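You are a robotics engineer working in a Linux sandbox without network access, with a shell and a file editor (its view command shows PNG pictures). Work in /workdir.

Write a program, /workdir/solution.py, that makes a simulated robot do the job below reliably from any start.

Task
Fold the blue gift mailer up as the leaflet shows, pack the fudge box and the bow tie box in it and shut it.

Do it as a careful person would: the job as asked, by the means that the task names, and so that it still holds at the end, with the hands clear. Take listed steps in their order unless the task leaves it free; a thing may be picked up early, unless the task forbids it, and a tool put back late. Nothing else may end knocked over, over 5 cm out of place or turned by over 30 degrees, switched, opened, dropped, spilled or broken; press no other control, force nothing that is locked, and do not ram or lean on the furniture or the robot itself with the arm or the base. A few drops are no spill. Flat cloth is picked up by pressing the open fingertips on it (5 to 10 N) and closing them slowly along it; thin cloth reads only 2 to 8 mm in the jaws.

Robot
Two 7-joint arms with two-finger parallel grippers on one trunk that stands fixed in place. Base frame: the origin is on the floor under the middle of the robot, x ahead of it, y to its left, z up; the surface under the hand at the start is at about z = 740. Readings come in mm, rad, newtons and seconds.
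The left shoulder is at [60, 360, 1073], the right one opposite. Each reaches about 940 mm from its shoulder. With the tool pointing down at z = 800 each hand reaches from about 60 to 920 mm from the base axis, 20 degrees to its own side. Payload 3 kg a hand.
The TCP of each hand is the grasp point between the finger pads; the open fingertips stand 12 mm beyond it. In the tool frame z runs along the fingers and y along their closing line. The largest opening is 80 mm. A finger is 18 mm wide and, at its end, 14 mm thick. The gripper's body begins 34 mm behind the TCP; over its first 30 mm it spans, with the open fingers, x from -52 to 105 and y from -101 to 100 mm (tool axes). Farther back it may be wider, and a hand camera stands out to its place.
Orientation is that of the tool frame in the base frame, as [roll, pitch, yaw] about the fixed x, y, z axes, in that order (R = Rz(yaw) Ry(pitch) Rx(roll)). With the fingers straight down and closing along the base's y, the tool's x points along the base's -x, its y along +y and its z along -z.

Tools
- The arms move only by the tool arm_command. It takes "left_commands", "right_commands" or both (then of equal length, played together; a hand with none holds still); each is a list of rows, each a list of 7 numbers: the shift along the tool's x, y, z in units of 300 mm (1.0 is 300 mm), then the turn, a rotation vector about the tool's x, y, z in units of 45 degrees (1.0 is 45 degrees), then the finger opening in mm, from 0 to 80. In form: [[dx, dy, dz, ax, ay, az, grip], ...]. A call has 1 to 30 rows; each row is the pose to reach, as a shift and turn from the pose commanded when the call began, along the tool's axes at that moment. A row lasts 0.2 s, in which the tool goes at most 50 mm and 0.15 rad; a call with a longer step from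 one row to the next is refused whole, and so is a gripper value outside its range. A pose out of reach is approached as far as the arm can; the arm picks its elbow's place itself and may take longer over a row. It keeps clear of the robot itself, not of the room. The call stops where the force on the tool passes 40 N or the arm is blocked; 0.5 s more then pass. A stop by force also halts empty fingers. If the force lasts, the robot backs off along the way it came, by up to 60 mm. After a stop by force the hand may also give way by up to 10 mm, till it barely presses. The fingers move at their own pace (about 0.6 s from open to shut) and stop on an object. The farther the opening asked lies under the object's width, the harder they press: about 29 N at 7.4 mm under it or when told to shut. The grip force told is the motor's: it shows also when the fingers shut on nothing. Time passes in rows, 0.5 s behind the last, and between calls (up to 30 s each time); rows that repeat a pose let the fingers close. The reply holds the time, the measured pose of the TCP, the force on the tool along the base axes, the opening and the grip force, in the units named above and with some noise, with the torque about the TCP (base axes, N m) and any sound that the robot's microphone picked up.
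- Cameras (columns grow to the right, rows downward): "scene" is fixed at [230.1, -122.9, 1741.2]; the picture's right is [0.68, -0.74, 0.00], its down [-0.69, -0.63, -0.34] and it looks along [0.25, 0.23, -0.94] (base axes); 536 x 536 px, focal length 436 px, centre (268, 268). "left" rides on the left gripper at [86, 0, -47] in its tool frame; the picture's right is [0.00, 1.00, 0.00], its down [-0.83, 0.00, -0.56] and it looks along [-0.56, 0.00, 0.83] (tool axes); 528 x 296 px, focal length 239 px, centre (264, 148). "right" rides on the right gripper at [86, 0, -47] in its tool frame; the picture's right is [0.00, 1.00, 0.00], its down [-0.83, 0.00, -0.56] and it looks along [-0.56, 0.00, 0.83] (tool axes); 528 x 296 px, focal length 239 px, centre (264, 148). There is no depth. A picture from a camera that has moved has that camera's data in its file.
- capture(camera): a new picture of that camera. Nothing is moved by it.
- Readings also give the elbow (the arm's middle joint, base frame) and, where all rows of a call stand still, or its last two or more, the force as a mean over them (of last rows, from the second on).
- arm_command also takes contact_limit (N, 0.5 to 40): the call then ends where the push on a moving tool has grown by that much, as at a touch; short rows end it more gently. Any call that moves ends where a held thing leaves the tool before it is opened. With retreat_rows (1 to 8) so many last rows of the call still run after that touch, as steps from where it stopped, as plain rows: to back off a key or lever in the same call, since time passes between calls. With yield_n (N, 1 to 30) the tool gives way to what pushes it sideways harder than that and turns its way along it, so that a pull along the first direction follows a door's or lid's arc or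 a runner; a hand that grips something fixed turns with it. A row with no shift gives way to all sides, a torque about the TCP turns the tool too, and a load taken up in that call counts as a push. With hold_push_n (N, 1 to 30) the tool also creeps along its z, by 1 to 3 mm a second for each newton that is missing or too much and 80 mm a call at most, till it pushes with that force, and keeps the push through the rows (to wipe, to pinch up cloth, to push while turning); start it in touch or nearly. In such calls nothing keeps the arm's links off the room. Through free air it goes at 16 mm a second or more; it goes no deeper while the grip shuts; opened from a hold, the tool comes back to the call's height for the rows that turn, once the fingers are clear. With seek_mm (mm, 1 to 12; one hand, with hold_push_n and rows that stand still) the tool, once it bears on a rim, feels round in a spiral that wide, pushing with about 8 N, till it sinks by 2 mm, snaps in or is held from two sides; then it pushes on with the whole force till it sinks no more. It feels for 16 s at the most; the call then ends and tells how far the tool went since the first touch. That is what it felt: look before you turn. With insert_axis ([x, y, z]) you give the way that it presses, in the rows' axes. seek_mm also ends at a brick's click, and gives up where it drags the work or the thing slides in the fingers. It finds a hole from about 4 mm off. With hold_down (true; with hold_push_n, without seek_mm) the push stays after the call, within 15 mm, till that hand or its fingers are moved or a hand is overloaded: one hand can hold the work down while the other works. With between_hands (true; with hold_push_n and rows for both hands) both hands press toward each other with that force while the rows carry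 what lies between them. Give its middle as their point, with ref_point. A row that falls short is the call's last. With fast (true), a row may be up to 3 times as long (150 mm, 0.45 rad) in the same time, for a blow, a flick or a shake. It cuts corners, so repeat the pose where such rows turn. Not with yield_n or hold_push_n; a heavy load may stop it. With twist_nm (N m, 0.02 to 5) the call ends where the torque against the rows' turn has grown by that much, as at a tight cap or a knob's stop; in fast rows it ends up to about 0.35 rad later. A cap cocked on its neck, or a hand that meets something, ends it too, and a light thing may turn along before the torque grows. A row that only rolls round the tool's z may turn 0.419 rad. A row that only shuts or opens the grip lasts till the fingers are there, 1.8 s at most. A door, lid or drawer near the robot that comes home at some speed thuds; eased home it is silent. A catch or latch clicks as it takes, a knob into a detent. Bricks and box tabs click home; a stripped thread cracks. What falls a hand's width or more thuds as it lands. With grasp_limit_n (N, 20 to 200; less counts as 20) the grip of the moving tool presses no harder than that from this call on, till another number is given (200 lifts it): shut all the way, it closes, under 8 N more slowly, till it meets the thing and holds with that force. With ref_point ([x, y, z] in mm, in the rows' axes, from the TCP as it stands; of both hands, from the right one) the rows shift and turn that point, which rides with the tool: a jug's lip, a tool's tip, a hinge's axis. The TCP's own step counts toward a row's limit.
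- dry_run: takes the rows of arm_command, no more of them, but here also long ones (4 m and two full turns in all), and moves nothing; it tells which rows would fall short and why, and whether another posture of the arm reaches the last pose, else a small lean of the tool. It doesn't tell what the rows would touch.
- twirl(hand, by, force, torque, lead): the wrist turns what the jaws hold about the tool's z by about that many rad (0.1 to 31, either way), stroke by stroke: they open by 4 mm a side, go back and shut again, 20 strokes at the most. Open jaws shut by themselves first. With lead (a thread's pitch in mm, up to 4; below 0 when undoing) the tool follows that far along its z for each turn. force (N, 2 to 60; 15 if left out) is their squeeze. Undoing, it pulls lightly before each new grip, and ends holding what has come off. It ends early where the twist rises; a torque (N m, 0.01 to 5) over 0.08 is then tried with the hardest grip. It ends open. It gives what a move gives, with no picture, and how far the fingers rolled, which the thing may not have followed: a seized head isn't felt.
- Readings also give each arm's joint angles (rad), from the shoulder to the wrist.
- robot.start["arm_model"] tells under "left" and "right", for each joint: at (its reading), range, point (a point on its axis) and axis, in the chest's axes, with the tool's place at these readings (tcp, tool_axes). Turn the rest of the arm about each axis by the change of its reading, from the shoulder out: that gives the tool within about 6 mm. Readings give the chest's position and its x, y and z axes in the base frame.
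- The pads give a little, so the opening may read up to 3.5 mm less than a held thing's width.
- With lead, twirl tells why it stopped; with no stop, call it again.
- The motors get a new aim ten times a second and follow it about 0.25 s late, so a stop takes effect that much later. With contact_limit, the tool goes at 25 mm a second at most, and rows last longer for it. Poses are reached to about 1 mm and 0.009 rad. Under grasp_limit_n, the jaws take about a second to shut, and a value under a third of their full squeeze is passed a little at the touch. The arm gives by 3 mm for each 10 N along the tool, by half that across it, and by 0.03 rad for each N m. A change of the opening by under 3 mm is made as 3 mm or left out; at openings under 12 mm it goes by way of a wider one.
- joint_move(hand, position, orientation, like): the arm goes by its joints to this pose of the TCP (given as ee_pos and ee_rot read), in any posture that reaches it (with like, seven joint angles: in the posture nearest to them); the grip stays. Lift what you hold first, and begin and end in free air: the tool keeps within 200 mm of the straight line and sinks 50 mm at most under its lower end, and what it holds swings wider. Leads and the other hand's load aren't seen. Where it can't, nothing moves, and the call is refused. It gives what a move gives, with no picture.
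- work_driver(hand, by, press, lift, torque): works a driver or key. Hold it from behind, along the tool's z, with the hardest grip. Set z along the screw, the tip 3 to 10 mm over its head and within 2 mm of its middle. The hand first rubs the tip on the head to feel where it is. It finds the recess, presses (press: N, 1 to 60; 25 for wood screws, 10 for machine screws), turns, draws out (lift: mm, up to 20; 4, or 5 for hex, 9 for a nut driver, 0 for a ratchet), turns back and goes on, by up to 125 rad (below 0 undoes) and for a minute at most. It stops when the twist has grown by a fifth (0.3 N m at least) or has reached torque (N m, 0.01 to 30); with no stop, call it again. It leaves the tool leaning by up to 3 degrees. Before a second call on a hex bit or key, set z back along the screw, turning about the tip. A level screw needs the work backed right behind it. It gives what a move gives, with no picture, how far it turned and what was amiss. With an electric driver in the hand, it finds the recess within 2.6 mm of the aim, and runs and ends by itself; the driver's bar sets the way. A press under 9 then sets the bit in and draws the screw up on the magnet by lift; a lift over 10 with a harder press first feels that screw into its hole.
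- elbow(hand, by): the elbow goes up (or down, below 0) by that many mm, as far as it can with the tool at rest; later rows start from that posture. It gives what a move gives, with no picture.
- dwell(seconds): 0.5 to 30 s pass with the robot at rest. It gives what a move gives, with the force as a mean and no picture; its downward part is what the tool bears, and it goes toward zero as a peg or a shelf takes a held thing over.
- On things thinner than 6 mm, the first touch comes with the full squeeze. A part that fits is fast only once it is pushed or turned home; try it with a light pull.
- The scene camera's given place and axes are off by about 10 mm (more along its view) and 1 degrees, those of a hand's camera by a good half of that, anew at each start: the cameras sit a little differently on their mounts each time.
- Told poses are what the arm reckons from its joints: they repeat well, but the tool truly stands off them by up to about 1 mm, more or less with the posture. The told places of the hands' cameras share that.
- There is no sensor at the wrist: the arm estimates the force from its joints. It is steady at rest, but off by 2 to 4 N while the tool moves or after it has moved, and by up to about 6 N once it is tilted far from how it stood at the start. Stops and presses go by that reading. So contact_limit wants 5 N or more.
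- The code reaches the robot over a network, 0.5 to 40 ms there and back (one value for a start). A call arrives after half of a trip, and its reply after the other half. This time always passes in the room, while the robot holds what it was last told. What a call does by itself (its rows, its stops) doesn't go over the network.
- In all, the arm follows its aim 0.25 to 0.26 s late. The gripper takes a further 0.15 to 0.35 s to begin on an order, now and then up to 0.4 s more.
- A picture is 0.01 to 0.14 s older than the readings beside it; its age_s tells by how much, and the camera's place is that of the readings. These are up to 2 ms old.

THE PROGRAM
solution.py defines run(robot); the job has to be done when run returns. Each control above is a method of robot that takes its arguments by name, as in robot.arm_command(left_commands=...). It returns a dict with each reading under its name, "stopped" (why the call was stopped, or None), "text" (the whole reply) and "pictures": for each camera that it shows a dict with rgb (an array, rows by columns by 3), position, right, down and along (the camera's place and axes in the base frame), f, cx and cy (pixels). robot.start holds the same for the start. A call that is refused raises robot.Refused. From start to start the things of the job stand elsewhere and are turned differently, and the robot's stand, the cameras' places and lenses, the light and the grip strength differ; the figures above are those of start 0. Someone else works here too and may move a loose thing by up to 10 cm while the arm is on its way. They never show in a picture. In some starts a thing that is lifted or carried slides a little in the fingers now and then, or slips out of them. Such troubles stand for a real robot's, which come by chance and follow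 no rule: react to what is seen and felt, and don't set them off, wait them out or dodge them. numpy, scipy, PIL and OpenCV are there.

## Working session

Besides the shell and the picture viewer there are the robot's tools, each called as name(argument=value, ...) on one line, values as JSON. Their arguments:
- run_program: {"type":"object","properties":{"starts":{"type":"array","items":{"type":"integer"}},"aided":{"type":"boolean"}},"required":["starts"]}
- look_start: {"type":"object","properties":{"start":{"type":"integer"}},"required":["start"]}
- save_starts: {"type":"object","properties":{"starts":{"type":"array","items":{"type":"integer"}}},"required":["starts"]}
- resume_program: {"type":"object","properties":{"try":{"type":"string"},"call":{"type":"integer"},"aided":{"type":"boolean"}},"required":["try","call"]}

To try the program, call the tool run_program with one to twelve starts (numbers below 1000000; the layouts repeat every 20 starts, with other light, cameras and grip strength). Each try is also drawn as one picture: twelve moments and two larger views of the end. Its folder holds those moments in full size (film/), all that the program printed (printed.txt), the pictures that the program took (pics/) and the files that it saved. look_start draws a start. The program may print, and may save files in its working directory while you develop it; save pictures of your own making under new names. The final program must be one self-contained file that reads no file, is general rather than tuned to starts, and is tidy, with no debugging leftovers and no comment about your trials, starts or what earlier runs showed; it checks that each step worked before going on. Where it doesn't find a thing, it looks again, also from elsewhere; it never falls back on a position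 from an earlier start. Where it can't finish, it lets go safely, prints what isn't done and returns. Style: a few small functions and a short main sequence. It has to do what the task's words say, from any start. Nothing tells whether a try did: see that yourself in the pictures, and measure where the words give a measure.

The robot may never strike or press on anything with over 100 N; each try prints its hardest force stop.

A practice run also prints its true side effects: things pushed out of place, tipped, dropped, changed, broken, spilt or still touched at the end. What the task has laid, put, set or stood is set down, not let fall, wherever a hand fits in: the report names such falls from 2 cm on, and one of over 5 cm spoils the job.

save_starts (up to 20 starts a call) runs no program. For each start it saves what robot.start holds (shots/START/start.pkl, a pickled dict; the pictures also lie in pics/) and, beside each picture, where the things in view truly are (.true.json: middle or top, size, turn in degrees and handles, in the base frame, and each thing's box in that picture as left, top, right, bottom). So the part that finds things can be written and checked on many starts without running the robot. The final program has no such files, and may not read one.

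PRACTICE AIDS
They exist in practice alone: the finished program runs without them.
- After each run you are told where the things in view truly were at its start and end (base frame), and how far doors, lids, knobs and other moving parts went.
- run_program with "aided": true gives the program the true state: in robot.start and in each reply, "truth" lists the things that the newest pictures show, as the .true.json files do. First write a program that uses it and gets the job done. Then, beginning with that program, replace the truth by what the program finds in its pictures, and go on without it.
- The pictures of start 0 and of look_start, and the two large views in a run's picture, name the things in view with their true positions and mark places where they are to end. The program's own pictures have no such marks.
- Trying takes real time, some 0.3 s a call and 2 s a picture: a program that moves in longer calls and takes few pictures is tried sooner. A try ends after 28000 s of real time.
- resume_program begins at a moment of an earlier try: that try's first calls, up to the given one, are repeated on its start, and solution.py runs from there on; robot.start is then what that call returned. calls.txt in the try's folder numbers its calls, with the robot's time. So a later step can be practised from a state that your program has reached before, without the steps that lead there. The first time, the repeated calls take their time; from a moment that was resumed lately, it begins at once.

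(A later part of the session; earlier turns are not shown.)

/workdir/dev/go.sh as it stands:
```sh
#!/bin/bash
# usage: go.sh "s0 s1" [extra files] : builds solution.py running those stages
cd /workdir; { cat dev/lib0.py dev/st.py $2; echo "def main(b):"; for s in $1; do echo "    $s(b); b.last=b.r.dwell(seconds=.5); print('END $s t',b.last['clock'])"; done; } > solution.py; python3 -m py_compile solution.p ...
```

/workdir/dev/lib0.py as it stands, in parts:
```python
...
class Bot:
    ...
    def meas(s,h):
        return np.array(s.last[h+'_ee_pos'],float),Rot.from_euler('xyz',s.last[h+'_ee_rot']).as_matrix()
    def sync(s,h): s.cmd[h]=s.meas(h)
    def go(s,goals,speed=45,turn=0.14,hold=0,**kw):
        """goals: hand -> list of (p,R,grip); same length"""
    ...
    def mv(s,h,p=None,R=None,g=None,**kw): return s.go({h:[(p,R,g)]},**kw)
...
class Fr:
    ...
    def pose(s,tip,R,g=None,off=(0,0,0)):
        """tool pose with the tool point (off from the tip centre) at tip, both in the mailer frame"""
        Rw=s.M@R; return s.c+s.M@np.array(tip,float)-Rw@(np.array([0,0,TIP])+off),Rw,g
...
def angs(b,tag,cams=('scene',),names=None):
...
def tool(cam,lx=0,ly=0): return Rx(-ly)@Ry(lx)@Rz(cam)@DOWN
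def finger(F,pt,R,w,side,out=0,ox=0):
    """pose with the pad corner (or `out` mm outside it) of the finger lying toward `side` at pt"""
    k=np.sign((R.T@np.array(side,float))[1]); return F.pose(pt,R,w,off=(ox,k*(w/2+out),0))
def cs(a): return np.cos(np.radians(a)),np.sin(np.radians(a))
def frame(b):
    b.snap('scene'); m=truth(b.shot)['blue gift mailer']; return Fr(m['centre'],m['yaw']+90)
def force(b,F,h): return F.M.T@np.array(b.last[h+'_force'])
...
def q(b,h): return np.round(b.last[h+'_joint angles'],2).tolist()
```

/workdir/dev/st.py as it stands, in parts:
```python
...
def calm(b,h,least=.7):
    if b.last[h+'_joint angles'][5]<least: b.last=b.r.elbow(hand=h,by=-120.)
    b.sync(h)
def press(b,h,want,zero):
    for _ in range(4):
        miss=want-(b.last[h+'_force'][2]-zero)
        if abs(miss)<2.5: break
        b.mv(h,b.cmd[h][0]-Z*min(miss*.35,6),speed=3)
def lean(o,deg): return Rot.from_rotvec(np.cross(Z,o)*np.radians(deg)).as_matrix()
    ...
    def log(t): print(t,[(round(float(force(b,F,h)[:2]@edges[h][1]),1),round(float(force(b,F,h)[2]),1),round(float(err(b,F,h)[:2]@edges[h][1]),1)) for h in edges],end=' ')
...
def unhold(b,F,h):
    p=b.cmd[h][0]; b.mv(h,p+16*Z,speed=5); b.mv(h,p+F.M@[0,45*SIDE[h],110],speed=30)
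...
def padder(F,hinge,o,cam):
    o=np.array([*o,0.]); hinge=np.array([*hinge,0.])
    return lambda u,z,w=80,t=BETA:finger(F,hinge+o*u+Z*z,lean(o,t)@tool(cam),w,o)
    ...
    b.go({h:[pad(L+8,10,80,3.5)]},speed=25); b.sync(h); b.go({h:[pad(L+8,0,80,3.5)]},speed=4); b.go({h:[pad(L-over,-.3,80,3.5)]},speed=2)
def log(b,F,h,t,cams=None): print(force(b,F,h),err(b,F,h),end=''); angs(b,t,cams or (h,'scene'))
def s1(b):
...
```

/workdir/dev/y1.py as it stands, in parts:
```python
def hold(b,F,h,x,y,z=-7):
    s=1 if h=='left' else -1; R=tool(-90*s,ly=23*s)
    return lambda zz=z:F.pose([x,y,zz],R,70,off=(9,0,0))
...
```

```bash
cd /workdir; for t in 032 033 034; do echo == $t; cut -c1-230 runs/${t}_start12/printed.txt; done; python3 -c "import mujoco" 2>&1 | tail -1; python3 -c "import scipy,cv2,numpy;print(scipy.__version__,cv2.__version__,numpy.__version__)"
```

```text
== 032
z [(-0.5, -0.1), (-0.5, -0.5)] d [(1.3, 0.8), (1.2, 2.1)] p [(5.8, 2.2), (6.2, 3.9)] 10 [(7.9, -1.2), (6.7, -0.8)]  ([453.0, 1.0, 742.0], -92.0, 0) liw=2 low=2 lwt=2 riw=2 row=2 rwt=2
36.0 [(10.6, 3.4), (7.4, 4.3)]  ([454.0, 1.0, 741.0], -92.0, 0) liw=20 lwt=14 riw=19 rwt=14
s0 ([454.0, 1.0, 742.0], -92.0, 0) liw=3 lwt=-2 riw=3 rwt=-2
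END s0 t 22.6
z [(-0.3, 0.3), (-0.0, 1.0)] d [(-1.2, 2.3), (-1.7, 1.9)] p [(5.1, -1.8), (5.8, 1.2)] 10 [(5.0, -0.4), (4.9, -0.1)]  ([454.0, 0.0, 745.0], -92.0, 3) bw=3 liw=3 lwt=-2 l=3
40.0 [(17.7, 2.5), (19.3, 3.2)]  ([455.0, 0.0, 750.0], -93.0, 8) bw=8 fw=15 liw=3 lwt=-2 l=9 tf=15
s0b ([448.0, 5.0, 742.0], -93.0, 0) liw=3 lwt=-1 rbe=1 rwt=-1
END s0b t 39.1
[ 0.  -0.5  0.3]a75 ([448.0, 4.0, 742.0], -93.0, 0) fw=1 liw=3 rbe=1 rwt=-1
[-0.3 -0.8 -0.6]a138 ([448.0, 4.0, 742.0], -93.0, 0) fw=1 liw=3 rbe=1
s1 ([448.0, 4.0, 742.0], -93.0, 0) fw=1 liw=3 rwt=-1
END s1 t 60.3
a75 ([448.0, 4.0, 742.0], -93.0, 0) fw=1 liw=3 rbe=1
pinch w 0.0 26.7
pinch ([448.0, 4.0, 742.0], -93.0, 0) fw=1 liw=3 rbe=1
(45, 14, 20) [-0.3  0.6  1.3] 1.48 ([448.0, 4.0, 742.0], -93.0, 0) fw=1 liw=3 rbe=1
(90, 14, -5) [ 0.2 -0.3 -0.1] 1.24 ([448.0, 4.0, 742.0], -93.0, 0) fw=1 liw=3 rbe=1
(120, 14, -15) [ 0.3 -0.7 -0.6] 1.16 ([448.0, 4.0, 742.0], -93.0, 0) fw=1 liw=3 rbe=1 rwt=-1
(130, 14, -15) [ 0.6 -1.8 -0.2] 1.23 ([448.0, 4.0, 742.0], -93.0, 0) fw=1 liw=3 rbe=1 rwt=-1
(137, 14, -15) [ 0.  -0.8  0.3] 1.32 ([448.0, 4.0, 742.0], -93.0, 0) fw=1 liw=3 rwt=-1
(110, 40, -10) [-0.2 -1.   0.2] 1.32 ([448.0, 4.0, 742.0], -93.0, 0) fw=1 liw=3 rwt=-1
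(80, 15, 5) [ 0.7  0.1 -0.4] 1.21 ([448.0, 4.0, 742.0], -93.0, 0) fw=1 liw=3 rbe=1
s2 ([448.0, 4.0, 742.0], -93.0, 0) liw=3 rbe=1
END s2 t 95.9
== 033
p [(6.3, 4.4, 2.1), (10.2, 3.9, 2.8)] 30 [(11.5, 2.6, 2.7), (11.2, 4.0, 3.1)]  ([454.0, 1.0, 741.0], -92.0, 0) liw=14 lwt=13 riw=14 rwt=13
42 [(11.3, 5.3, 2.5), (8.9, 6.4, 2.5)]  ([454.0, 1.0, 741.0], -92.0, 0) liw=26 lwt=14 riw=28 rwt=13
51 [(9.3, 7.7, 2.2), (8.2, 7.5, 2.6)]  ([454.0, 1.0, 741.0], -92.0, 0) liw=39 lwt=11 riw=40 rwt=10
s0 ([454.0, 0.0, 742.0], -92.0, 0) liw=14 lwt=-1 riw=15 rwt=-1
END s0 t 24.6
p [(4.6, 4.5, 2.5), (4.0, 2.0, 1.5)] 30 [(14.2, -0.5, 5.8), (14.5, 1.3, 5.7)]  ([455.0, 0.0, 750.0], -92.0, 8) bw=8 fw=6 liw=14 lwt=-1 l=8 tf=6
42 [(-0.5, -1.4, -0.3), (0.1, -1.5, 0.2)]  ([464.0, -2.0, 742.0], -94.0, 0) liw=14 lwt=-1 rbe=1 tf=6
51 [(0.2, -2.2, 0.3), (0.3, 0.1, 0.2)]  ([464.0, -2.0, 742.0], -94.0, 0) liw=14 lwt=-1 rbe=1 tf=6
60 [(0.9, 0.6, -0.2), (0.2, 0.6, -0.5)]  ([464.0, -2.0, 742.0], -94.0, 0) liw=14 lwt=-1 rbe=1 tf=6
69 [(0.9, -1.1, -0.1), (-0.2, 0.4, 0.8)]  ([464.0, -2.0, 742.0], -94.0, 0) liw=14 lwt=-1 rbe=1 tf=6
s0b ([464.0, -2.0, 742.0], -94.0, 0) liw=14 rbe=1 rwt=-1 tf=6
END s0b t 44.4
[-0.9  0.3 -0.6]a75 ([464.0, -2.0, 742.0], -94.0, 0) liw=14 rbe=1 rwt=-1
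[ 0.1 -0.7 -0.3]a138 ([464.0, -2.0, 742.0], -94.0, 0) liw=14 rbe=1
s1 ([464.0, -2.0, 742.0], -94.0, 0) liw=14 rwt=-1
END s1 t 65.7
a75 ([464.0, -2.0, 742.0], -94.0, 0) liw=14 rbe=1 tf=5
pinch w 0.0 26.7
pinch ([464.0, -2.0, 741.0], -94.0, 0) liw=14 rbe=1 tf=5
(45, 14, 20) [ 0.9  0.9 -0.1] 1.2 ([464.0, -2.0, 742.0], -94.0, 0) liw=14 rbe=1 tf=5
(90, 14, -5) [-0.9  0.7  0.1] 0.71 ([464.0, -2.0, 742.0], -94.0, 0) liw=14 rbe=1
(120, 14, -15) [-0.9  0.  -0.7] 0.53 ([464.0, -2.0, 742.0], -94.0, 0) liw=14 rwt=-1
(130, 14, -15) [-0.4 -0.5 -1.1] 0.65 ([464.0, -2.0, 742.0], -94.0, 0) liw=14 rwt=-1
(137, 14, -15) [-0.2 -0.7 -0.2] 0.79 ([464.0, -2.0, 742.0], -94.0, 0) liw=14 rwt=-1
(110, 40, -10) [-0.2  0.1 -1.3] 0.83 ([464.0, -2.0, 742.0], -94.0, 0) liw=14 rwt=-1
(80, 15, 5) [-0.6 -0.  -0.2] 0.72 ([464.0, -2.0, 742.0], -94.0, 0) liw=14 rbe=1
s2 ([464.0, -2.0, 742.0], -94.0, 0) liw=14 rbe=1 tf=6
END s2 t 102.2
== 034
p [(2.2, 5.1, 2.4), (5.3, 1.8, 2.0)] 20 [(15.5, -0.7, 7.2), (17.1, 1.4, 6.5)]  ([454.0, 0.0, 747.0], -92.0, 6) bw=6 fw=3 liw=14 lwt=-1 l=6 tf=4
30 [(0.4, 1.3, 0.0), (-0.1, -0.8, 0.3)]  ([469.0, -1.0, 742.0], -93.0, 0) lwt=-1 tf=8
36 [(0.3, 0.6, 0.8), (0.5, -0.8, 0.3)]  ([469.0, -1.0, 742.0], -93.0, 0) lwt=-1 tf=8
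45 [(-0.1, -1.0, 0.3), (-0.1, -0.4, 0.2)]  ([469.0, -1.0, 742.0], -93.0, 0) lwt=-1 tf=8
54 [(0.2, -2.8, 0.7), (-0.8, -0.5, 0.9)]  ([469.0, -1.0, 742.0], -93.0, 0) lwt=-1 tf=8
s0b ([469.0, -1.0, 742.0], -93.0, 0) liw=14 rwt=-1 tf=8
END s0b t 44.8
[ 0.1  0.2 -0.1]a75 ([469.0, -1.0, 742.0], -93.0, 0) liw=14 lwt=1 rwt=-1
[-0.4 -0.2 -0.5]a138 ([469.0, -1.0, 742.0], -93.0, 0) liw=14 lwt=1
s1 ([469.0, -1.0, 742.0], -93.0, 0) liw=14 lwt=1 rwt=-1
END s1 t 66.2
SHORT right [-5.   0.2 43.2] 0.01 [0.244, 1.511, 1.089, 0.435, -0.946, 1.623, -0.899]
halted
1.16.1 4.12.0 2.3.5
```

```bash
cd /workdir
cat > dev/t1.py <<'E'
def start(b,F,h,hinge,o,L,want,side=10,upto=44):
    s=SIDE[h]; o=np.array([*o,0.]); hinge=np.array([*hinge,0.]); R=lean(np.array([0,s,0.]),side)@lean(o,3.5)@tool(-90*s)
    pad=lambda u,z:finger(F,hinge+o*u+Z*z,R,80,o,ox=8)
    def at(): 
        p,Rm=b.meas(h); d=F.M.T@(p-pad(0,0)[0]); return d@o,d[2]
    b.go({h:[pad(L+8,12)]},speed=25); b.sync(h); b.go({h:[pad(L+8,-2)]},speed=3); z0=at()[1]; print('z0',round(z0,1),force(b,F,h),end=' ')
    z0-=.6; b.go({h:[pad(L+8,z0)]},speed=3); over=12; b.go({h:[pad(L-over,z0)]},speed=2); f=force(b,F,h)@o; print(round(f,1),np.array(at()),end=' ')
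    over+=(want-f)*.7; b.go({h:[pad(L-over,z0)]},speed=2); log(b,F,h,f'seat {over:.1f}',(h,))
    P=lambda a:pad((L-over)*cs(a)[0],z0+(L-over*.3)*cs(a)[1])
    for A in (range(2,13,2),range(14,25,2),range(26,upto+1,2)):
        b.go({h:[P(a) for a in A]},speed=6); log(b,F,h,A[-1],(h,))
    b.go({h:[P(a) for a in range(upto,19,-6)]+[pad(L+8,L*cs(20)[1]),pad(L+8,90)]},speed=10); angs(b,'rel',(h,))
def t1(b):
    F=frame(b); h='right'
    b.go({h:[F.pose([-90,-25,100],tool(90,ly=-10),80)]}); calm(b,h); hold(b,F,'left',12,30,72,28); print(q(b,'left'),q(b,'right'))
    start(b,F,h,(-56.6,-30),(-1,0),62.8,18)
    unhold(b,F,'left')
def t2(b):
    F=frame(b); h='right'
    b.mv(h,b.cmd[h][0]+[0,-40,40]); b.go({h:[F.pose([255,-25,100],tool(90,ly=-10),80)]}); calm(b,h); hold(b,F,'left',163,30,72,28); print(q(b,'left'),q(b,'right'))
    start(b,F,h,(228.8,-30),(1,0),56.7,18)
    unhold(b,F,'left')
E
dev/go.sh "t1 t2" dev/t1.py
```

```text
(no output)
```

resume_program(try="033_start12", call=20, aided=true)

```text
start 12: the program ran to its end; ended at 42 s after 11 calls; force stops 1, the hardest at 40 N; side effects: post box is still touched; picture: runs/037_start12/film.png
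truly, at the start (base frame, mm): blue gift mailer middle [453.0, 1.0, 741.0], turned -92.0 degrees; fudge box middle [481.0, -343.0, 749.0], turned 102.0 degrees; blue gift mailer inside top [457.0, 1.0, 743.0], turned -92.0 degrees; bow tie box middle [493.0, 328.0, 749.0], turned 135.0 degrees; blue gift mailer left inner wall middle [459.0, 195.0, 741.0], turned to 0.0 degrees (shut 90.0, open 0.0); blue gift mailer left back ear middle [543.0, 114.0, 741.0], turned to 0.0 degrees (shut 90.0, open 0.0); blue gift mailer left wall top middle [458.0, 161.0, 741.0], turned to 0.0 degrees (shut 90.0, open 0.0); blue gift mailer left outer wall middle [457.0, 126.0, 741.0], turned to -0.0 degrees (shut 90.0, open 0.0); blue gift mailer right inner wall middle [448.0, -193.0, 741.0], turned to 0.0 degrees (shut 90.0, open 0.0); blue gift mailer left lid wing middle [631.0, 101.0, 741.0], turned to 0.0 degrees (shut 90.0, open 0.0); blue gift mailer right lid wing middle [625.0, -109.0, 741.0], turned to 0.0 degrees (shut 90.0, open 0.0); blue gift mailer right back ear middle [537.0, -116.0, 741.0], turned to 0.0 degrees (shut 90.0, open 0.0); blue gift mailer right wall top middle [449.0, -159.0, 741.0], turned to 0.0 degrees (shut 90.0, open 0.0); blue gift mailer right outer wall middle [450.0, -124.0, 741.0], turned to -0.0 degrees (shut 90.0, open 0.0); blue gift mailer left front ear middle [370.0, 118.0, 741.0], turned to -0.0 degrees (shut 90.0, open 0.0); blue gift mailer back wall middle [541.0, -1.0, 741.0], turned to -0.0 degrees (shut 90.0, open 0.0)
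truly, at the end (base frame, mm): blue gift mailer middle [461.0, 1.0, 741.0], turned -90.0 degrees; fudge box middle [481.0, -343.0, 749.0], turned 102.0 degrees; blue gift mailer inside top [465.0, 1.0, 743.0], turned -90.0 degrees; bow tie box middle [493.0, 328.0, 749.0], turned 135.0 degrees; blue gift mailer front wall middle [374.0, 1.0, 742.0], turned to 0.1 degrees (shut 90.0, open 0.0); blue gift mailer back wall middle [550.0, 1.0, 741.0], turned to -0.0 degrees (shut 90.0, open 0.0); blue gift mailer right front ear middle [375.0, -114.0, 742.0], turned to 0.0 degrees (shut 90.0, open 0.0); blue gift mailer left outer wall middle [461.0, 126.0, 742.0], turned to 0.1 degrees (shut 90.0, open 0.0); blue gift mailer left back ear middle [548.0, 116.0, 742.0], turned to 0.1 degrees (shut 90.0, open 0.0); blue gift mailer right outer wall middle [461.0, -124.0, 742.0], turned to 0.1 degrees (shut 90.0, open 0.0); blue gift mailer left front ear middle [375.0, 116.0, 742.0], turned to 0.0 degrees (shut 90.0, open 0.0); blue gift mailer left wall top middle [461.0, 161.0, 742.0], turned to -0.8 degrees (shut 90.0, open 0.0); blue gift mailer right back ear middle [548.0, -114.0, 742.0], turned to 0.0 degrees (shut 90.0, open 0.0); blue gift mailer left inner wall middle [461.0, 194.0, 749.0], turned to 14.2 degrees (shut 90.0, open 0.0); blue gift mailer lid middle [636.0, 1.0, 741.0], turned to 0.0 degrees (shut 90.0, open 0.0); blue gift mailer left lid wing middle [636.0, 106.0, 741.0], turned to 0.0 degrees (shut 90.0, open 0.0)
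truly, parts that move: blue gift mailer left inner wall turns from 90 (shut) to 0 (open) degrees: 0 at the start, 0 to 14.2 on the way, 14.2 at the end; blue gift mailer left back ear turns from 90 (shut) to 0 (open) degrees: 0 at the start, 0 to 0.1 on the way, 0.1 at the end; blue gift mailer left wall top turns from 90 (shut) to 0 (open) degrees: 0 at the start, -0.8 to 0 on the way, -0.8 at the end; blue gift mailer left outer wall turns from 90 (shut) to 0 (open) degrees: -0 at the start, -0 to 0.2 on the way, 0.1 at the end; blue gift mailer right inner wall turns from 90 (shut) to 0 (open) degrees: 0 at the start, 0 to 14.7 on the way, 14.7 at the end; blue gift mailer left lid wing turns from 90 (shut) to 0 (open) degrees: 0 at the start, 0 to 0 on the way, 0 at the end; blue gift mailer right lid wing turns from 90 (shut) to 0 (open) degrees: 0 at the start, 0 to 0 on the way, 0 at the end; blue gift mailer right back ear turns from 90 (shut) to 0 (open) degrees: 0 at the start, 0 to 0 on the way, 0 at the end
[-0.75, 1.42, 1.13, 2.22, -1.64, 0.73, -0.18] [-0.75, 1.05, 1.38, 2.51, -1.41, 0.88, 0.14]
z0 0.8 [ 0.8 -0.8  8.7] STOP stopped in row 10 (left hand): the force on the tool passed its limit at 40 N (the readings are from after the stop); the commanded pose is now the me
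halted
```

```bash
cd /workdir; sed -i "s/hold(b,F,'left',12,30,72,28)/hold(b,F,'left',12,45,72,25)/; s/hold(b,F,'left',163,30,72,28)/hold(b,F,'left',163,45,72,25)/; s/,62.8,18)/,62.8,17)/; s/,56.7,18)/,56.7,16)/" dev/t1.py
sed -i "s/^def log(b,F,h,t,cams=None): print(force(b,F,h),err(b,F,h),end='')/def log(b,F,h,t,cams=None): print(force(b,F,h),err(b,F,h),force(b,F,OTHER[h]),end='')/" dev/st.py; dev/go.sh "t1 t2" dev/t1.py; cat dev/model.py
```

```text
import numpy as np
from scipy.spatial.transform import Rotation as Rot
from scipy.spatial import cKDTree, ConvexHull
def mir(p): return [(x,-y) for x,y in p]
def flipx(p): return [(-x,y) for x,y in p]
def sym(p): return p+mir(p)[::-1]
EAR=[(58.5,89.8),(58.5,138),(60.5,140),(102,140),(115.5,117),(117.5,89.8)]
WING=[(121.5,82),(127,97),(134,108),(146,120),(168,134),(204,134),(221,82)]
PAN={'floor':(None,None,None,sym([(-56.6,93.3),(56.6,93.3)])),
 'fw':('floor',(-56.6,0),(0,1),sym([(-56.6,89.8),(-119.4,89.8)])),
 'bw':('floor',(56.6,0),(0,-1),sym([(56.6,89.8),(119.4,89.8)])),
 'l':('bw',(119.4,0),(0,-1),sym([(119.4,82),(228.8,82)])),
 'tf':('l',(228.8,0),(0,-1),sym([(228.8,76),(265,76),(279,70),(285.5,56)]))}
for s,n,f in((1,'l',lambda p:p),(-1,'r',mir)):
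    PAN[n+'fe']=('fw',(0,89.8*s),(s,0),f(flipx(EAR))); PAN[n+'be']=('bw',(0,89.8*s),(s,0),f(EAR))
    PAN[n+'lw']=('l',(0,82*s),(s,0),f(WING))
    PAN[n+'ow']=('floor',(0,93.3*s),(s,0),f([(-57.5,93.3),(57.5,93.3),(57.5,156.2),(-57.5,156.2)]))
    PAN[n+'wt']=(n+'ow',(0,156.2*s),(s,0),f([(-54,156.2),(54,156.2),(54,163.2),(-54,163.2)]))
    PAN[n+'iw']=(n+'wt',(0,163.2*s),(s,0),f([(-53.5,163.2),(53.5,163.2),(50.5,223),(-50.5,223)]))
def frames(A):
    T={}
    for n,(par,piv,ax,poly) in PAN.items():
        if par is None: T[n]=(np.eye(3),np.zeros(3)); continue
        R=Rot.from_rotvec(np.radians(A.get(n,0))*np.array([*ax,0.])).as_matrix(); p=np.array([*piv,1.5])
        R0,t0=T[par]; T[n]=(R0@R,R0@(p-R@p)+t0)
    return T
def polys(A):
    T=frames(A); return {n:np.array([(x,y,1.5) for x,y in PAN[n][3]])@T[n][0].T+T[n][1] for n in PAN}
def fill(P,step=3):
    out=[]
    for i in range(1,len(P)-1):
        a,b,c=P[0],P[i],P[i+1]; k=int(max(np.linalg.norm(b-a),np.linalg.norm(c-a),np.linalg.norm(c-b))/step)+1
        u,v=np.meshgrid(np.arange(k+1)/k,np.arange(k+1)/k); m=u+v<=1+1e-9
        out.append(a+u[m][:,None]*(b-a)+v[m][:,None]*(c-a))
    return np.vstack(out)
def boxpts(*sl):
    return np.array([(x,y,z) for (x0,x1,y0,y1,z) in sl for x in (x0,x1) for y in (y0,y1)],float)
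def hand(w):
    h=w/2; P={}
    for s,n in((1,'f+'),(-1,'f-')):
        P[n]=boxpts((-9,9,s*h,s*(h+14),12),(-9,9,s*h,s*(h+14),-7),(-10.5,10.5,s*h,s*(h+26),-25),(-10.5,10.5,s*h,s*(h+26),-34))
    P['body']=boxpts((-20,20,-95,95,-34),(-30,30,-102,102,-55),(-32,32,-102,102,-100))
    P['block']=boxpts((-52,-26,-19,19,-46),(-52,-26,-19,19,-90))
    P['cam']=np.array([(x,y,z) for x,z in((72,-58),(90,-43),(108,-68),(90,-84)) for y in(-18,18)],float)
    P['strut']=np.array([(x,y,z) for x,z in((30,-92),(30,-106),(84,-68),(84,-80)) for y in(-6,6)],float)
    P['wrist']=np.array([(r*np.cos(a),r*np.sin(a),z) for r,z in((45,-100),(48,-190),(58,-200),(58,-300)) for a in np.arange(12)*np.pi/6])
    return P
_c={}
def hulls(w):
    w=round(w)
    if w not in _c:
        _c[w]={}
        for n,p in hand(w).items():
            H=ConvexHull(p); _c[w][n]=(H.equations,np.vstack([fill(p[t],5) for t in H.simplices]))
    return _c[w]
def dist(pose,pts):
    """approx signed distance of each hand part to points"""
    p,R,w=pose; q=(pts-p)@R
    return {n:(q@E[:,:3].T+E[:,3]).max(1).min() for n,(E,_) in hulls(w).items()}
def report(pose,A=None,other=None,lim=6):
    p,R,w=pose; out=[]
    for n,v in hand(w).items():
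        z=(v@R.T+p)[:,2].min()
        if z<lim: out.append(f'{n}/table {z:.0f}')
    if A is not None:
        for k,P in polys(A).items():
            for n,d in dist(pose,fill(P)).items():
                if d-1.5<lim and P[:,2].max()>3: out.append(f'{n}/{k} {d-1.5:.0f}')
    if other is not None:
        for k,(_,S) in hulls(other[2]).items():
            for n,d in dist(pose,S@other[1].T+other[0]).items():
                if d<lim+6: out.append(f'{n}/H.{k} {d:.0f}')
    return out
```

resume_program(try="033_start12", call=20, aided=true)

```text
start 12: the program ran to its end; ended at 86 s after 49 calls; force stops 0; side effects: none; picture: runs/038_start12/film.png
truly, at the start (base frame, mm): blue gift mailer middle [453.0, 1.0, 741.0], turned -92.0 degrees; fudge box middle [481.0, -343.0, 749.0], turned 102.0 degrees; blue gift mailer inside top [457.0, 1.0, 743.0], turned -92.0 degrees; bow tie box middle [493.0, 328.0, 749.0], turned 135.0 degrees; blue gift mailer left inner wall middle [459.0, 195.0, 741.0], turned to 0.0 degrees (shut 90.0, open 0.0); blue gift mailer left back ear middle [543.0, 114.0, 741.0], turned to 0.0 degrees (shut 90.0, open 0.0); blue gift mailer left wall top middle [458.0, 161.0, 741.0], turned to 0.0 degrees (shut 90.0, open 0.0); blue gift mailer left outer wall middle [457.0, 126.0, 741.0], turned to -0.0 degrees (shut 90.0, open 0.0); blue gift mailer right inner wall middle [448.0, -193.0, 741.0], turned to 0.0 degrees (shut 90.0, open 0.0); blue gift mailer left lid wing middle [631.0, 101.0, 741.0], turned to 0.0 degrees (shut 90.0, open 0.0); blue gift mailer right lid wing middle [625.0, -109.0, 741.0], turned to 0.0 degrees (shut 90.0, open 0.0); blue gift mailer right back ear middle [537.0,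 -116.0, 741.0], turned to 0.0 degrees (shut 90.0, open 0.0); blue gift mailer right wall top middle [449.0, -159.0, 741.0], turned to 0.0 degrees (shut 90.0, open 0.0); blue gift mailer right outer wall middle [450.0, -124.0, 741.0], turned to -0.0 degrees (shut 90.0, open 0.0); blue gift mailer left front ear middle [370.0, 118.0, 741.0], turned to -0.0 degrees (shut 90.0, open 0.0); blue gift mailer back wall middle [541.0, -1.0, 741.0], turned to -0.0 degrees (shut 90.0, open 0.0)
truly, at the end (base frame, mm): blue gift mailer middle [458.0, 1.0, 742.0], turned -91.0 degrees; fudge box middle [481.0, -343.0, 749.0], turned 102.0 degrees; blue gift mailer inside top [462.0, 1.0, 743.0], turned -91.0 degrees; bow tie box middle [493.0, 328.0, 749.0], turned 135.0 degrees; blue gift mailer tuck flap middle [715.0, -1.0, 742.0], turned to 0.0 degrees (shut 90.0, open 0.0); blue gift mailer left lid wing middle [634.0, 105.0, 742.0], turned to 0.1 degrees (shut 90.0, open 0.0); blue gift mailer lid middle [633.0, 0.0, 741.0], turned to 0.0 degrees (shut 90.0, open 0.0); blue gift mailer left back ear middle [546.0, 115.0, 742.0], turned to 0.1 degrees (shut 90.0, open 0.0); blue gift mailer right lid wing middle [632.0, -106.0, 742.0], turned to 0.0 degrees (shut 90.0, open 0.0); blue gift mailer back wall middle [546.0, 1.0, 742.0], turned to -0.0 degrees (shut 90.0, open 0.0); gift mailer leaflet middle [898.0, 24.0, 873.0], turned -77.0 degrees; blue gift mailer left outer wall middle [460.0, 126.0, 742.0], turned to 0.1 degrees (shut 90.0, open 0.0); blue gift mailer left wall top middle [460.0, 161.0, 742.0], turned to -0.8 degrees (shut 90.0, open 0.0); blue gift mailer right back ear middle [544.0, -114.0, 742.0], turned to 0.0 degrees (shut 90.0, open 0.0);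 blue gift mailer left inner wall middle [460.0, 195.0, 749.0], turned to 14.2 degrees (shut 90.0, open 0.0); blue gift mailer left front ear middle [373.0, 117.0, 742.0], turned to 0.0 degrees (shut 90.0, open 0.0)
truly, parts that move: blue gift mailer left inner wall turns from 90 (shut) to 0 (open) degrees: 0 at the start, 0 to 14.2 on the way, 14.2 at the end; blue gift mailer left back ear turns from 90 (shut) to 0 (open) degrees: 0 at the start, 0 to 0.1 on the way, 0.1 at the end; blue gift mailer left wall top turns from 90 (shut) to 0 (open) degrees: 0 at the start, -0.8 to 0 on the way, -0.8 at the end; blue gift mailer left outer wall turns from 90 (shut) to 0 (open) degrees: -0 at the start, -0 to 0.2 on the way, 0.1 at the end; blue gift mailer right inner wall turns from 90 (shut) to 0 (open) degrees: 0 at the start, 0 to 14.7 on the way, 14.7 at the end; blue gift mailer left lid wing turns from 90 (shut) to 0 (open) degrees: 0 at the start, 0 to 0.1 on the way, 0.1 at the end; blue gift mailer right lid wing turns from 90 (shut) to 0 (open) degrees: 0 at the start, 0 to 0 on the way, 0 at the end; blue gift mailer right back ear turns from 90 (shut) to 0 (open) degrees: 0 at the start, 0 to 0 on the way, 0 at the end
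[-0.8, 1.42, 1.14, 2.25, -1.64, 0.74, -0.21] [-0.75, 1.05, 1.38, 2.51, -1.41, 0.88, 0.14]
z0 0.8 [0.5 0.1 7.8] 16.3 [57.1  0.5] [-16.1  -5.8   3.2] [-6.8 -0.1  0.3] [ 3.3  6.1 22. ]seat 12.5 ([459.0, 1.0, 741.0], -90.0, 0) liw=14 lwt=-1 rwt=-1
[ 0.4  0.1 -1.2] [-0.4  0.1  0. ] [ 5.   5.7 22.5]12 ([461.0, 1.0, 741.0], -90.0, 0) fw=1 liw=14 lwt=-1 rwt=-1
[-0.3  0.1 -0.6] [ 0.1 -0.3 -0.4] [ 5.   5.9 22.7]24 ([461.0, 1.0, 741.0], -90.0, 0) fw=1 liw=14 lwt=-1 rwt=-1
[-0.  1. -1.] [ 0.1  0.2 -0.4] [ 5.   5.7 22.7]44 ([461.0, 1.0, 741.0], -90.0, 0) fw=1 liw=14 lwt=-1 rwt=-1
rel ([461.0, 1.0, 741.0], -90.0, 0) fw=1 liw=14 lwt=-1
END t1 t 56.0
[-0.6, 1.44, 1.14, 1.8, -1.31, 0.77, -0.55] [-0.36, 1.33, 1.24, 1.4, -1.16, 1.16, -0.64]
z0 0.5 [-4.1 -0.9  4.9] 17.2 [52.1  2. ] [14.3 -1.5  0.4] [ 6.7 -4.1  1.6] [-6.5  3.5 24.6]seat 11.2 ([456.0, 4.0, 742.0], -91.0, 0) liw=14 lwt=-1 tf=1
[-0.5  0.4 -1.6] [ 0.7 -0.2  0.5] [-5.4  3.1 23.8]12 ([457.0, 2.0, 742.0], -91.0, 0) liw=14 lwt=-1
[ 0.3  0.8 -0.2] [0.8 0.4 0.2] [-5.4  2.6 24. ]24 ([457.0, 2.0, 742.0], -91.0, 0) liw=14 lwt=-1
[-0.3  1.   0. ] [0.6 0.6 0.5] [-6.3  3.6 24.8]44 ([457.0, 2.0, 742.0], -91.0, 0) liw=14 lwt=-1
rel ([457.0, 2.0, 742.0], -91.0, 0) liw=14 lwt=-1
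END t2 t 86.2
```

```bash
cd /workdir
cat > dev/t1.py <<'E'
def hold2(b,F,h,x,y,w,R,want,ox):
    P=lambda z:F.pose([x,y,z],R,w,off=(ox,0,0))
    b.go({h:[P(110)]}); calm(b,h,.5); b.go({h:[P(14)]},speed=25); b.sync(h); zero=b.last[h+'_force'][2]
    b.go({h:[P(-2)]},speed=4); press(b,h,want,zero)
def t1(b):
    F=frame(b); h='right'; pad=padder(F,(56.6,-22),(-1,0),90); L=176
    b.go({h:[pad(L+8,100,80,3.5)]}); calm(b,h); hold2(b,F,'left',68,35,70,tool(0,lx=32),22,-9); print(q(b,'left'),q(b,'right'))
    at=lambda:(lambda d:np.array([-d[0],d[2]]))(F.M.T@(b.meas(h)[0]-pad(0,0,80,3.5)[0]))
    b.go({h:[pad(L+8,12,80,3.5)]},speed=25); b.sync(h); b.go({h:[pad(L+8,-2,80,3.5)]},speed=3); z0=at()[1]-.8; over=7
    b.go({h:[pad(L+8,z0,80,3.5)]},speed=3); b.go({h:[pad(L-over,z0,80,3.5)]},speed=2); print(at(),end=''); log(b,F,h,'seat',(h,))
    P=lambda a:pad((L-over)*cs(a)[0],z0+(L-over*.4)*cs(a)[1],80,3.5)
    for A in (range(1,7),range(7,13),range(13,19),range(20,27,2),range(28,37,2)):
        b.go({h:[P(a) for a in A]},speed=8); print(at(),end=''); log(b,F,h,A[-1],(h,'scene'))
    b.go({h:[P(a) for a in range(34,13,-2)]+[pad(L+10,L*cs(14)[1],80,3.5)]},speed=12); angs(b,'rel',(h,'scene'))
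def t2(b):
    F=Fr(*b.F0) if hasattr(b,'F0') else None
E
dev/go.sh "t1" dev/t1.py
```

```text
(no output)
```

resume_program(try="033_start12", call=20, aided=true)

```text
start 12: the program ran to its end; ended at 53 s after 30 calls; force stops 0; side effects: post box back is still touched; picture: runs/039_start12/film.png
truly, at the start (base frame, mm): blue gift mailer middle [453.0, 1.0, 741.0], turned -92.0 degrees; fudge box middle [481.0, -343.0, 749.0], turned 102.0 degrees; blue gift mailer inside top [457.0, 1.0, 743.0], turned -92.0 degrees; bow tie box middle [493.0, 328.0, 749.0], turned 135.0 degrees; blue gift mailer left inner wall middle [459.0, 195.0, 741.0], turned to 0.0 degrees (shut 90.0, open 0.0); blue gift mailer left back ear middle [543.0, 114.0, 741.0], turned to 0.0 degrees (shut 90.0, open 0.0); blue gift mailer left wall top middle [458.0, 161.0, 741.0], turned to 0.0 degrees (shut 90.0, open 0.0); blue gift mailer left outer wall middle [457.0, 126.0, 741.0], turned to -0.0 degrees (shut 90.0, open 0.0); blue gift mailer right inner wall middle [448.0, -193.0, 741.0], turned to 0.0 degrees (shut 90.0, open 0.0); blue gift mailer left lid wing middle [631.0, 101.0, 741.0], turned to 0.0 degrees (shut 90.0, open 0.0); blue gift mailer right lid wing middle [625.0, -109.0, 741.0], turned to 0.0 degrees (shut 90.0, open 0.0); blue gift mailer right back ear middle [537.0, -116.0, 741.0], turned to 0.0 degrees (shut 90.0, open 0.0); blue gift mailer right wall top middle [449.0, -159.0, 741.0], turned to 0.0 degrees (shut 90.0, open 0.0); blue gift mailer right outer wall middle [450.0, -124.0, 741.0], turned to -0.0 degrees (shut 90.0, open 0.0); blue gift mailer left front ear middle [370.0, 118.0, 741.0], turned to -0.0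 degrees (shut 90.0, open 0.0); blue gift mailer back wall middle [541.0, -1.0, 741.0], turned to -0.0 degrees (shut 90.0, open 0.0)
truly, at the end (base frame, mm): blue gift mailer middle [457.0, 0.0, 742.0], turned -91.0 degrees; fudge box middle [481.0, -343.0, 749.0], turned 102.0 degrees; blue gift mailer inside top [461.0, 0.0, 744.0], turned -91.0 degrees; bow tie box middle [493.0, 328.0, 749.0], turned 135.0 degrees; blue gift mailer back wall middle [545.0, -2.0, 741.0], turned to 0.9 degrees (shut 90.0, open 0.0); blue gift mailer front wall middle [370.0, 2.0, 744.0], turned to 0.0 degrees (shut 90.0, open 0.0); blue gift mailer left back ear middle [546.0, 113.0, 742.0], turned to 0.1 degrees (shut 90.0, open 0.0); blue gift mailer right front ear middle [368.0, -113.0, 744.0], turned to -0.1 degrees (shut 90.0, open 0.0); blue gift mailer lid middle [632.0, -4.0, 742.0], turned to 0.0 degrees (shut 90.0, open 0.0); blue gift mailer left outer wall middle [460.0, 125.0, 742.0], turned to 0.1 degrees (shut 90.0, open 0.0); blue gift mailer left lid wing middle [634.0, 102.0, 742.0], turned to 0.0 degrees (shut 90.0, open 0.0); blue gift mailer left wall top middle [461.0, 160.0, 742.0], turned to -0.8 degrees (shut 90.0, open 0.0); blue gift mailer left front ear middle [373.0, 117.0, 744.0], turned to -0.1 degrees (shut 90.0, open 0.0); blue gift mailer right outer wall middle [454.0, -125.0, 742.0], turned to 0.1 degrees (shut 90.0, open 0.0); blue gift mailer right back ear middle [541.0, -117.0, 742.0], turned to 0.0 degrees (shut 90.0, open 0.0); blue gift mailer left inner wall middle [462.0, 194.0, 750.0], turned to 14.1 degrees (shut 90.0, open 0.0)
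truly, parts that move: blue gift mailer left inner wall turns from 90 (shut) to 0 (open) degrees: 0 at the start, 0 to 14.2 on the way, 14.1 at the end; blue gift mailer left back ear turns from 90 (shut) to 0 (open) degrees: 0 at the start, 0 to 0.1 on the way, 0.1 at the end; blue gift mailer left wall top turns from 90 (shut) to 0 (open) degrees: 0 at the start, -0.8 to 0 on the way, -0.8 at the end; blue gift mailer left outer wall turns from 90 (shut) to 0 (open) degrees: -0 at the start, -0 to 2.5 on the way, 0.1 at the end; blue gift mailer right inner wall turns from 90 (shut) to 0 (open) degrees: 0 at the start, 0 to 14.7 on the way, 14.7 at the end; blue gift mailer left lid wing turns from 90 (shut) to 0 (open) degrees: 0 at the start, 0 to 0 on the way, 0 at the end; blue gift mailer right lid wing turns from 90 (shut) to 0 (open) degrees: 0 at the start, 0 to 0 on the way, 0 at the end; blue gift mailer right back ear turns from 90 (shut) to 0 (open) degrees: 0 at the start, 0 to 0 on the way, 0 at the end
[-0.3, 1.25, 1.03, 1.64, -0.72, 1.34, 0.92] [-0.63, 0.95, 1.4, 2.45, -1.32, 1.01, 0.18]
[173.    0.9][-10.5  -2.1   0.7] [-4.  -0.1  0.7] [ 2.7  1.8 18.8]seat ([457.0, 0.0, 742.0], -91.0, 0) lwt=-1 rwt=-1
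[171.6  19. ][-10.5  -2.1   0.3] [-3.5 -0.6  0.7] [ 3.5  1.8 18.6]6 ([458.0, 0.0, 747.0], -91.0, 5) bw=5 fw=2 low=1 lwt=-1 row=1 rwt=-1
[168.8  36.6][-8.1 -1.8  0.4] [-3.4 -0.4  0.4] [ 3.9  1.7 18.1]12 ([458.0, 0.0, 751.0], -91.0, 10) bw=10 fw=5 low=2 lwt=-1 row=2 rwt=-1
[163.7  54.3][-8.5 -2.5  0.5] [-3.  -0.5  0.6] [ 3.8  2.7 19.3]18 ([460.0, 0.0, 756.0], -91.0, 15) bw=15 fw=8 liw=14 low=2 lwt=-1 row=2 rwt=-1
[151.5  76.6][-0.6 -0.3  0.1] [ 0.3 -0.4  0.5] [ 3.2  2.6 18.8]26 ([457.0, 0.0, 742.0], -91.0, 1) bw=1 liw=14 lwt=-1
[136.7 102.6][-0.2  0.3 -0.9] [-0.  -0.5  0.6] [ 3.3  2.7 19. ]36 ([457.0, 0.0, 742.0], -91.0, 1) bw=1 liw=14 lwt=-1
rel ([457.0, 0.0, 742.0], -91.0, 1) bw=1 liw=14 lwt=-1
END t1 t 53.2
```

```bash
cd /workdir
cat tab.py; cat rect.py; cat lay.py; ls pics | head -30
```

```text
import json,glob,pickle
for s in range(20):
    T={}
    for c in ['scene','left','right']:
        for t in json.load(open(f'shots/{s}/pics/000_{c}.true.json'))['things']:
            T[t['name']]=t
    st=pickle.load(open(f'shots/{s}/start.pkl','rb'))
    print(s,st['left_ee_pos'],st['right_ee_pos'],st['chest position'], st['pictures']['scene']['position'])
    for n,t in T.items():
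        if 'size' in t: print('    ',n,t.get('centre',t.get('top')),t['size'],t['yaw'])
import numpy as np,cv2,pickle,sys
def proj(pic,P):
    d=P-np.array(pic['position']); z=d@np.array(pic['along'])
    return pic['cx']+pic['f']*(d@np.array(pic['right']))/z, pic['cy']+pic['f']*(d@np.array(pic['down']))/z
def rect(pic,c,yaw,z,xr=(-140,310),yr=(-250,250),s=3):
    a=np.radians(yaw); X,Y=np.meshgrid(np.arange(xr[1],xr[0],-1/s),np.arange(yr[1],yr[0],-1/s),indexing='ij')
    P=np.stack([c[0]+X*np.cos(a)-Y*np.sin(a),c[1]+X*np.sin(a)+Y*np.cos(a),0*X+z],-1)
    u,v=proj(pic,P)
    return cv2.remap(pic['rgb'],(u-.5).astype('f4'),(v-.5).astype('f4'),cv2.INTER_CUBIC)
if __name__=='__main__':
    a=pickle.load(open('runs/002_start10/top5.pkl','rb'))['pictures']['right']
    b=pickle.load(open('runs/002_start10/top2.pkl','rb'))['pictures']['right']
    A=rect(a,(468,47),5,742.5);B=rect(b,(468,47),5,742.5)
    im=B.copy(); im[(310-60)*3:]=A[(310-60)*3:]
    im=np.clip(im*1.7,0,255).astype('u1')
    for x in range(-140,311,20):
        cv2.line(im,(0,(310-x)*3),(15,(310-x)*3),(255,255,0)); cv2.putText(im,str(x),(15,(310-x)*3+4),0,.4,(255,255,0))
    for y in range(-240,241,20):
        cv2.putText(im,str(y),((250-y)*3-10,12),0,.4,(255,255,0))
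        for x in range(-140,311,20): cv2.circle(im,((250-y)*3,(310-x)*3),1,(255,255,0),-1)
    cv2.imwrite('pics/a.png',im[:,:,::-1])
import json,pickle,numpy as np,cv2
from rect import proj
tiles=[]
for s in range(20):
    st=pickle.load(open(f'shots/{s}/start.pkl','rb')); pic=st['pictures']['scene']
    X,Y=np.meshgrid(np.arange(1050,150,-3.),np.arange(600,-600,-3.),indexing='ij')
    u,v=proj(pic,np.stack([X,Y,0*X+741],-1))
    im=cv2.remap(pic['rgb'],(u-.5).astype('f4'),(v-.5).astype('f4'),cv2.INTER_LINEAR)
    for x in range(200,1001,100): cv2.line(im,(195,(1050-x)//3),(205,(1050-x)//3),(255,255,0)); cv2.putText(im,str(x),(0,(1050-x)//3+3),0,.3,(255,255,0))
    cv2.putText(im,str(s),(360,20),0,.6,(255,0,0),2); tiles.append(im)
cv2.imwrite('pics/a.png',np.vstack([np.hstack(tiles[i*5:i*5+5]) for i in range(4)])[:,:,::-1])
a.png
b.png
c.png
m0.png
m1.png
m2.png
m3.png
```

```bash
cd /workdir; python3 lay.py
```

```text
(no output)
```

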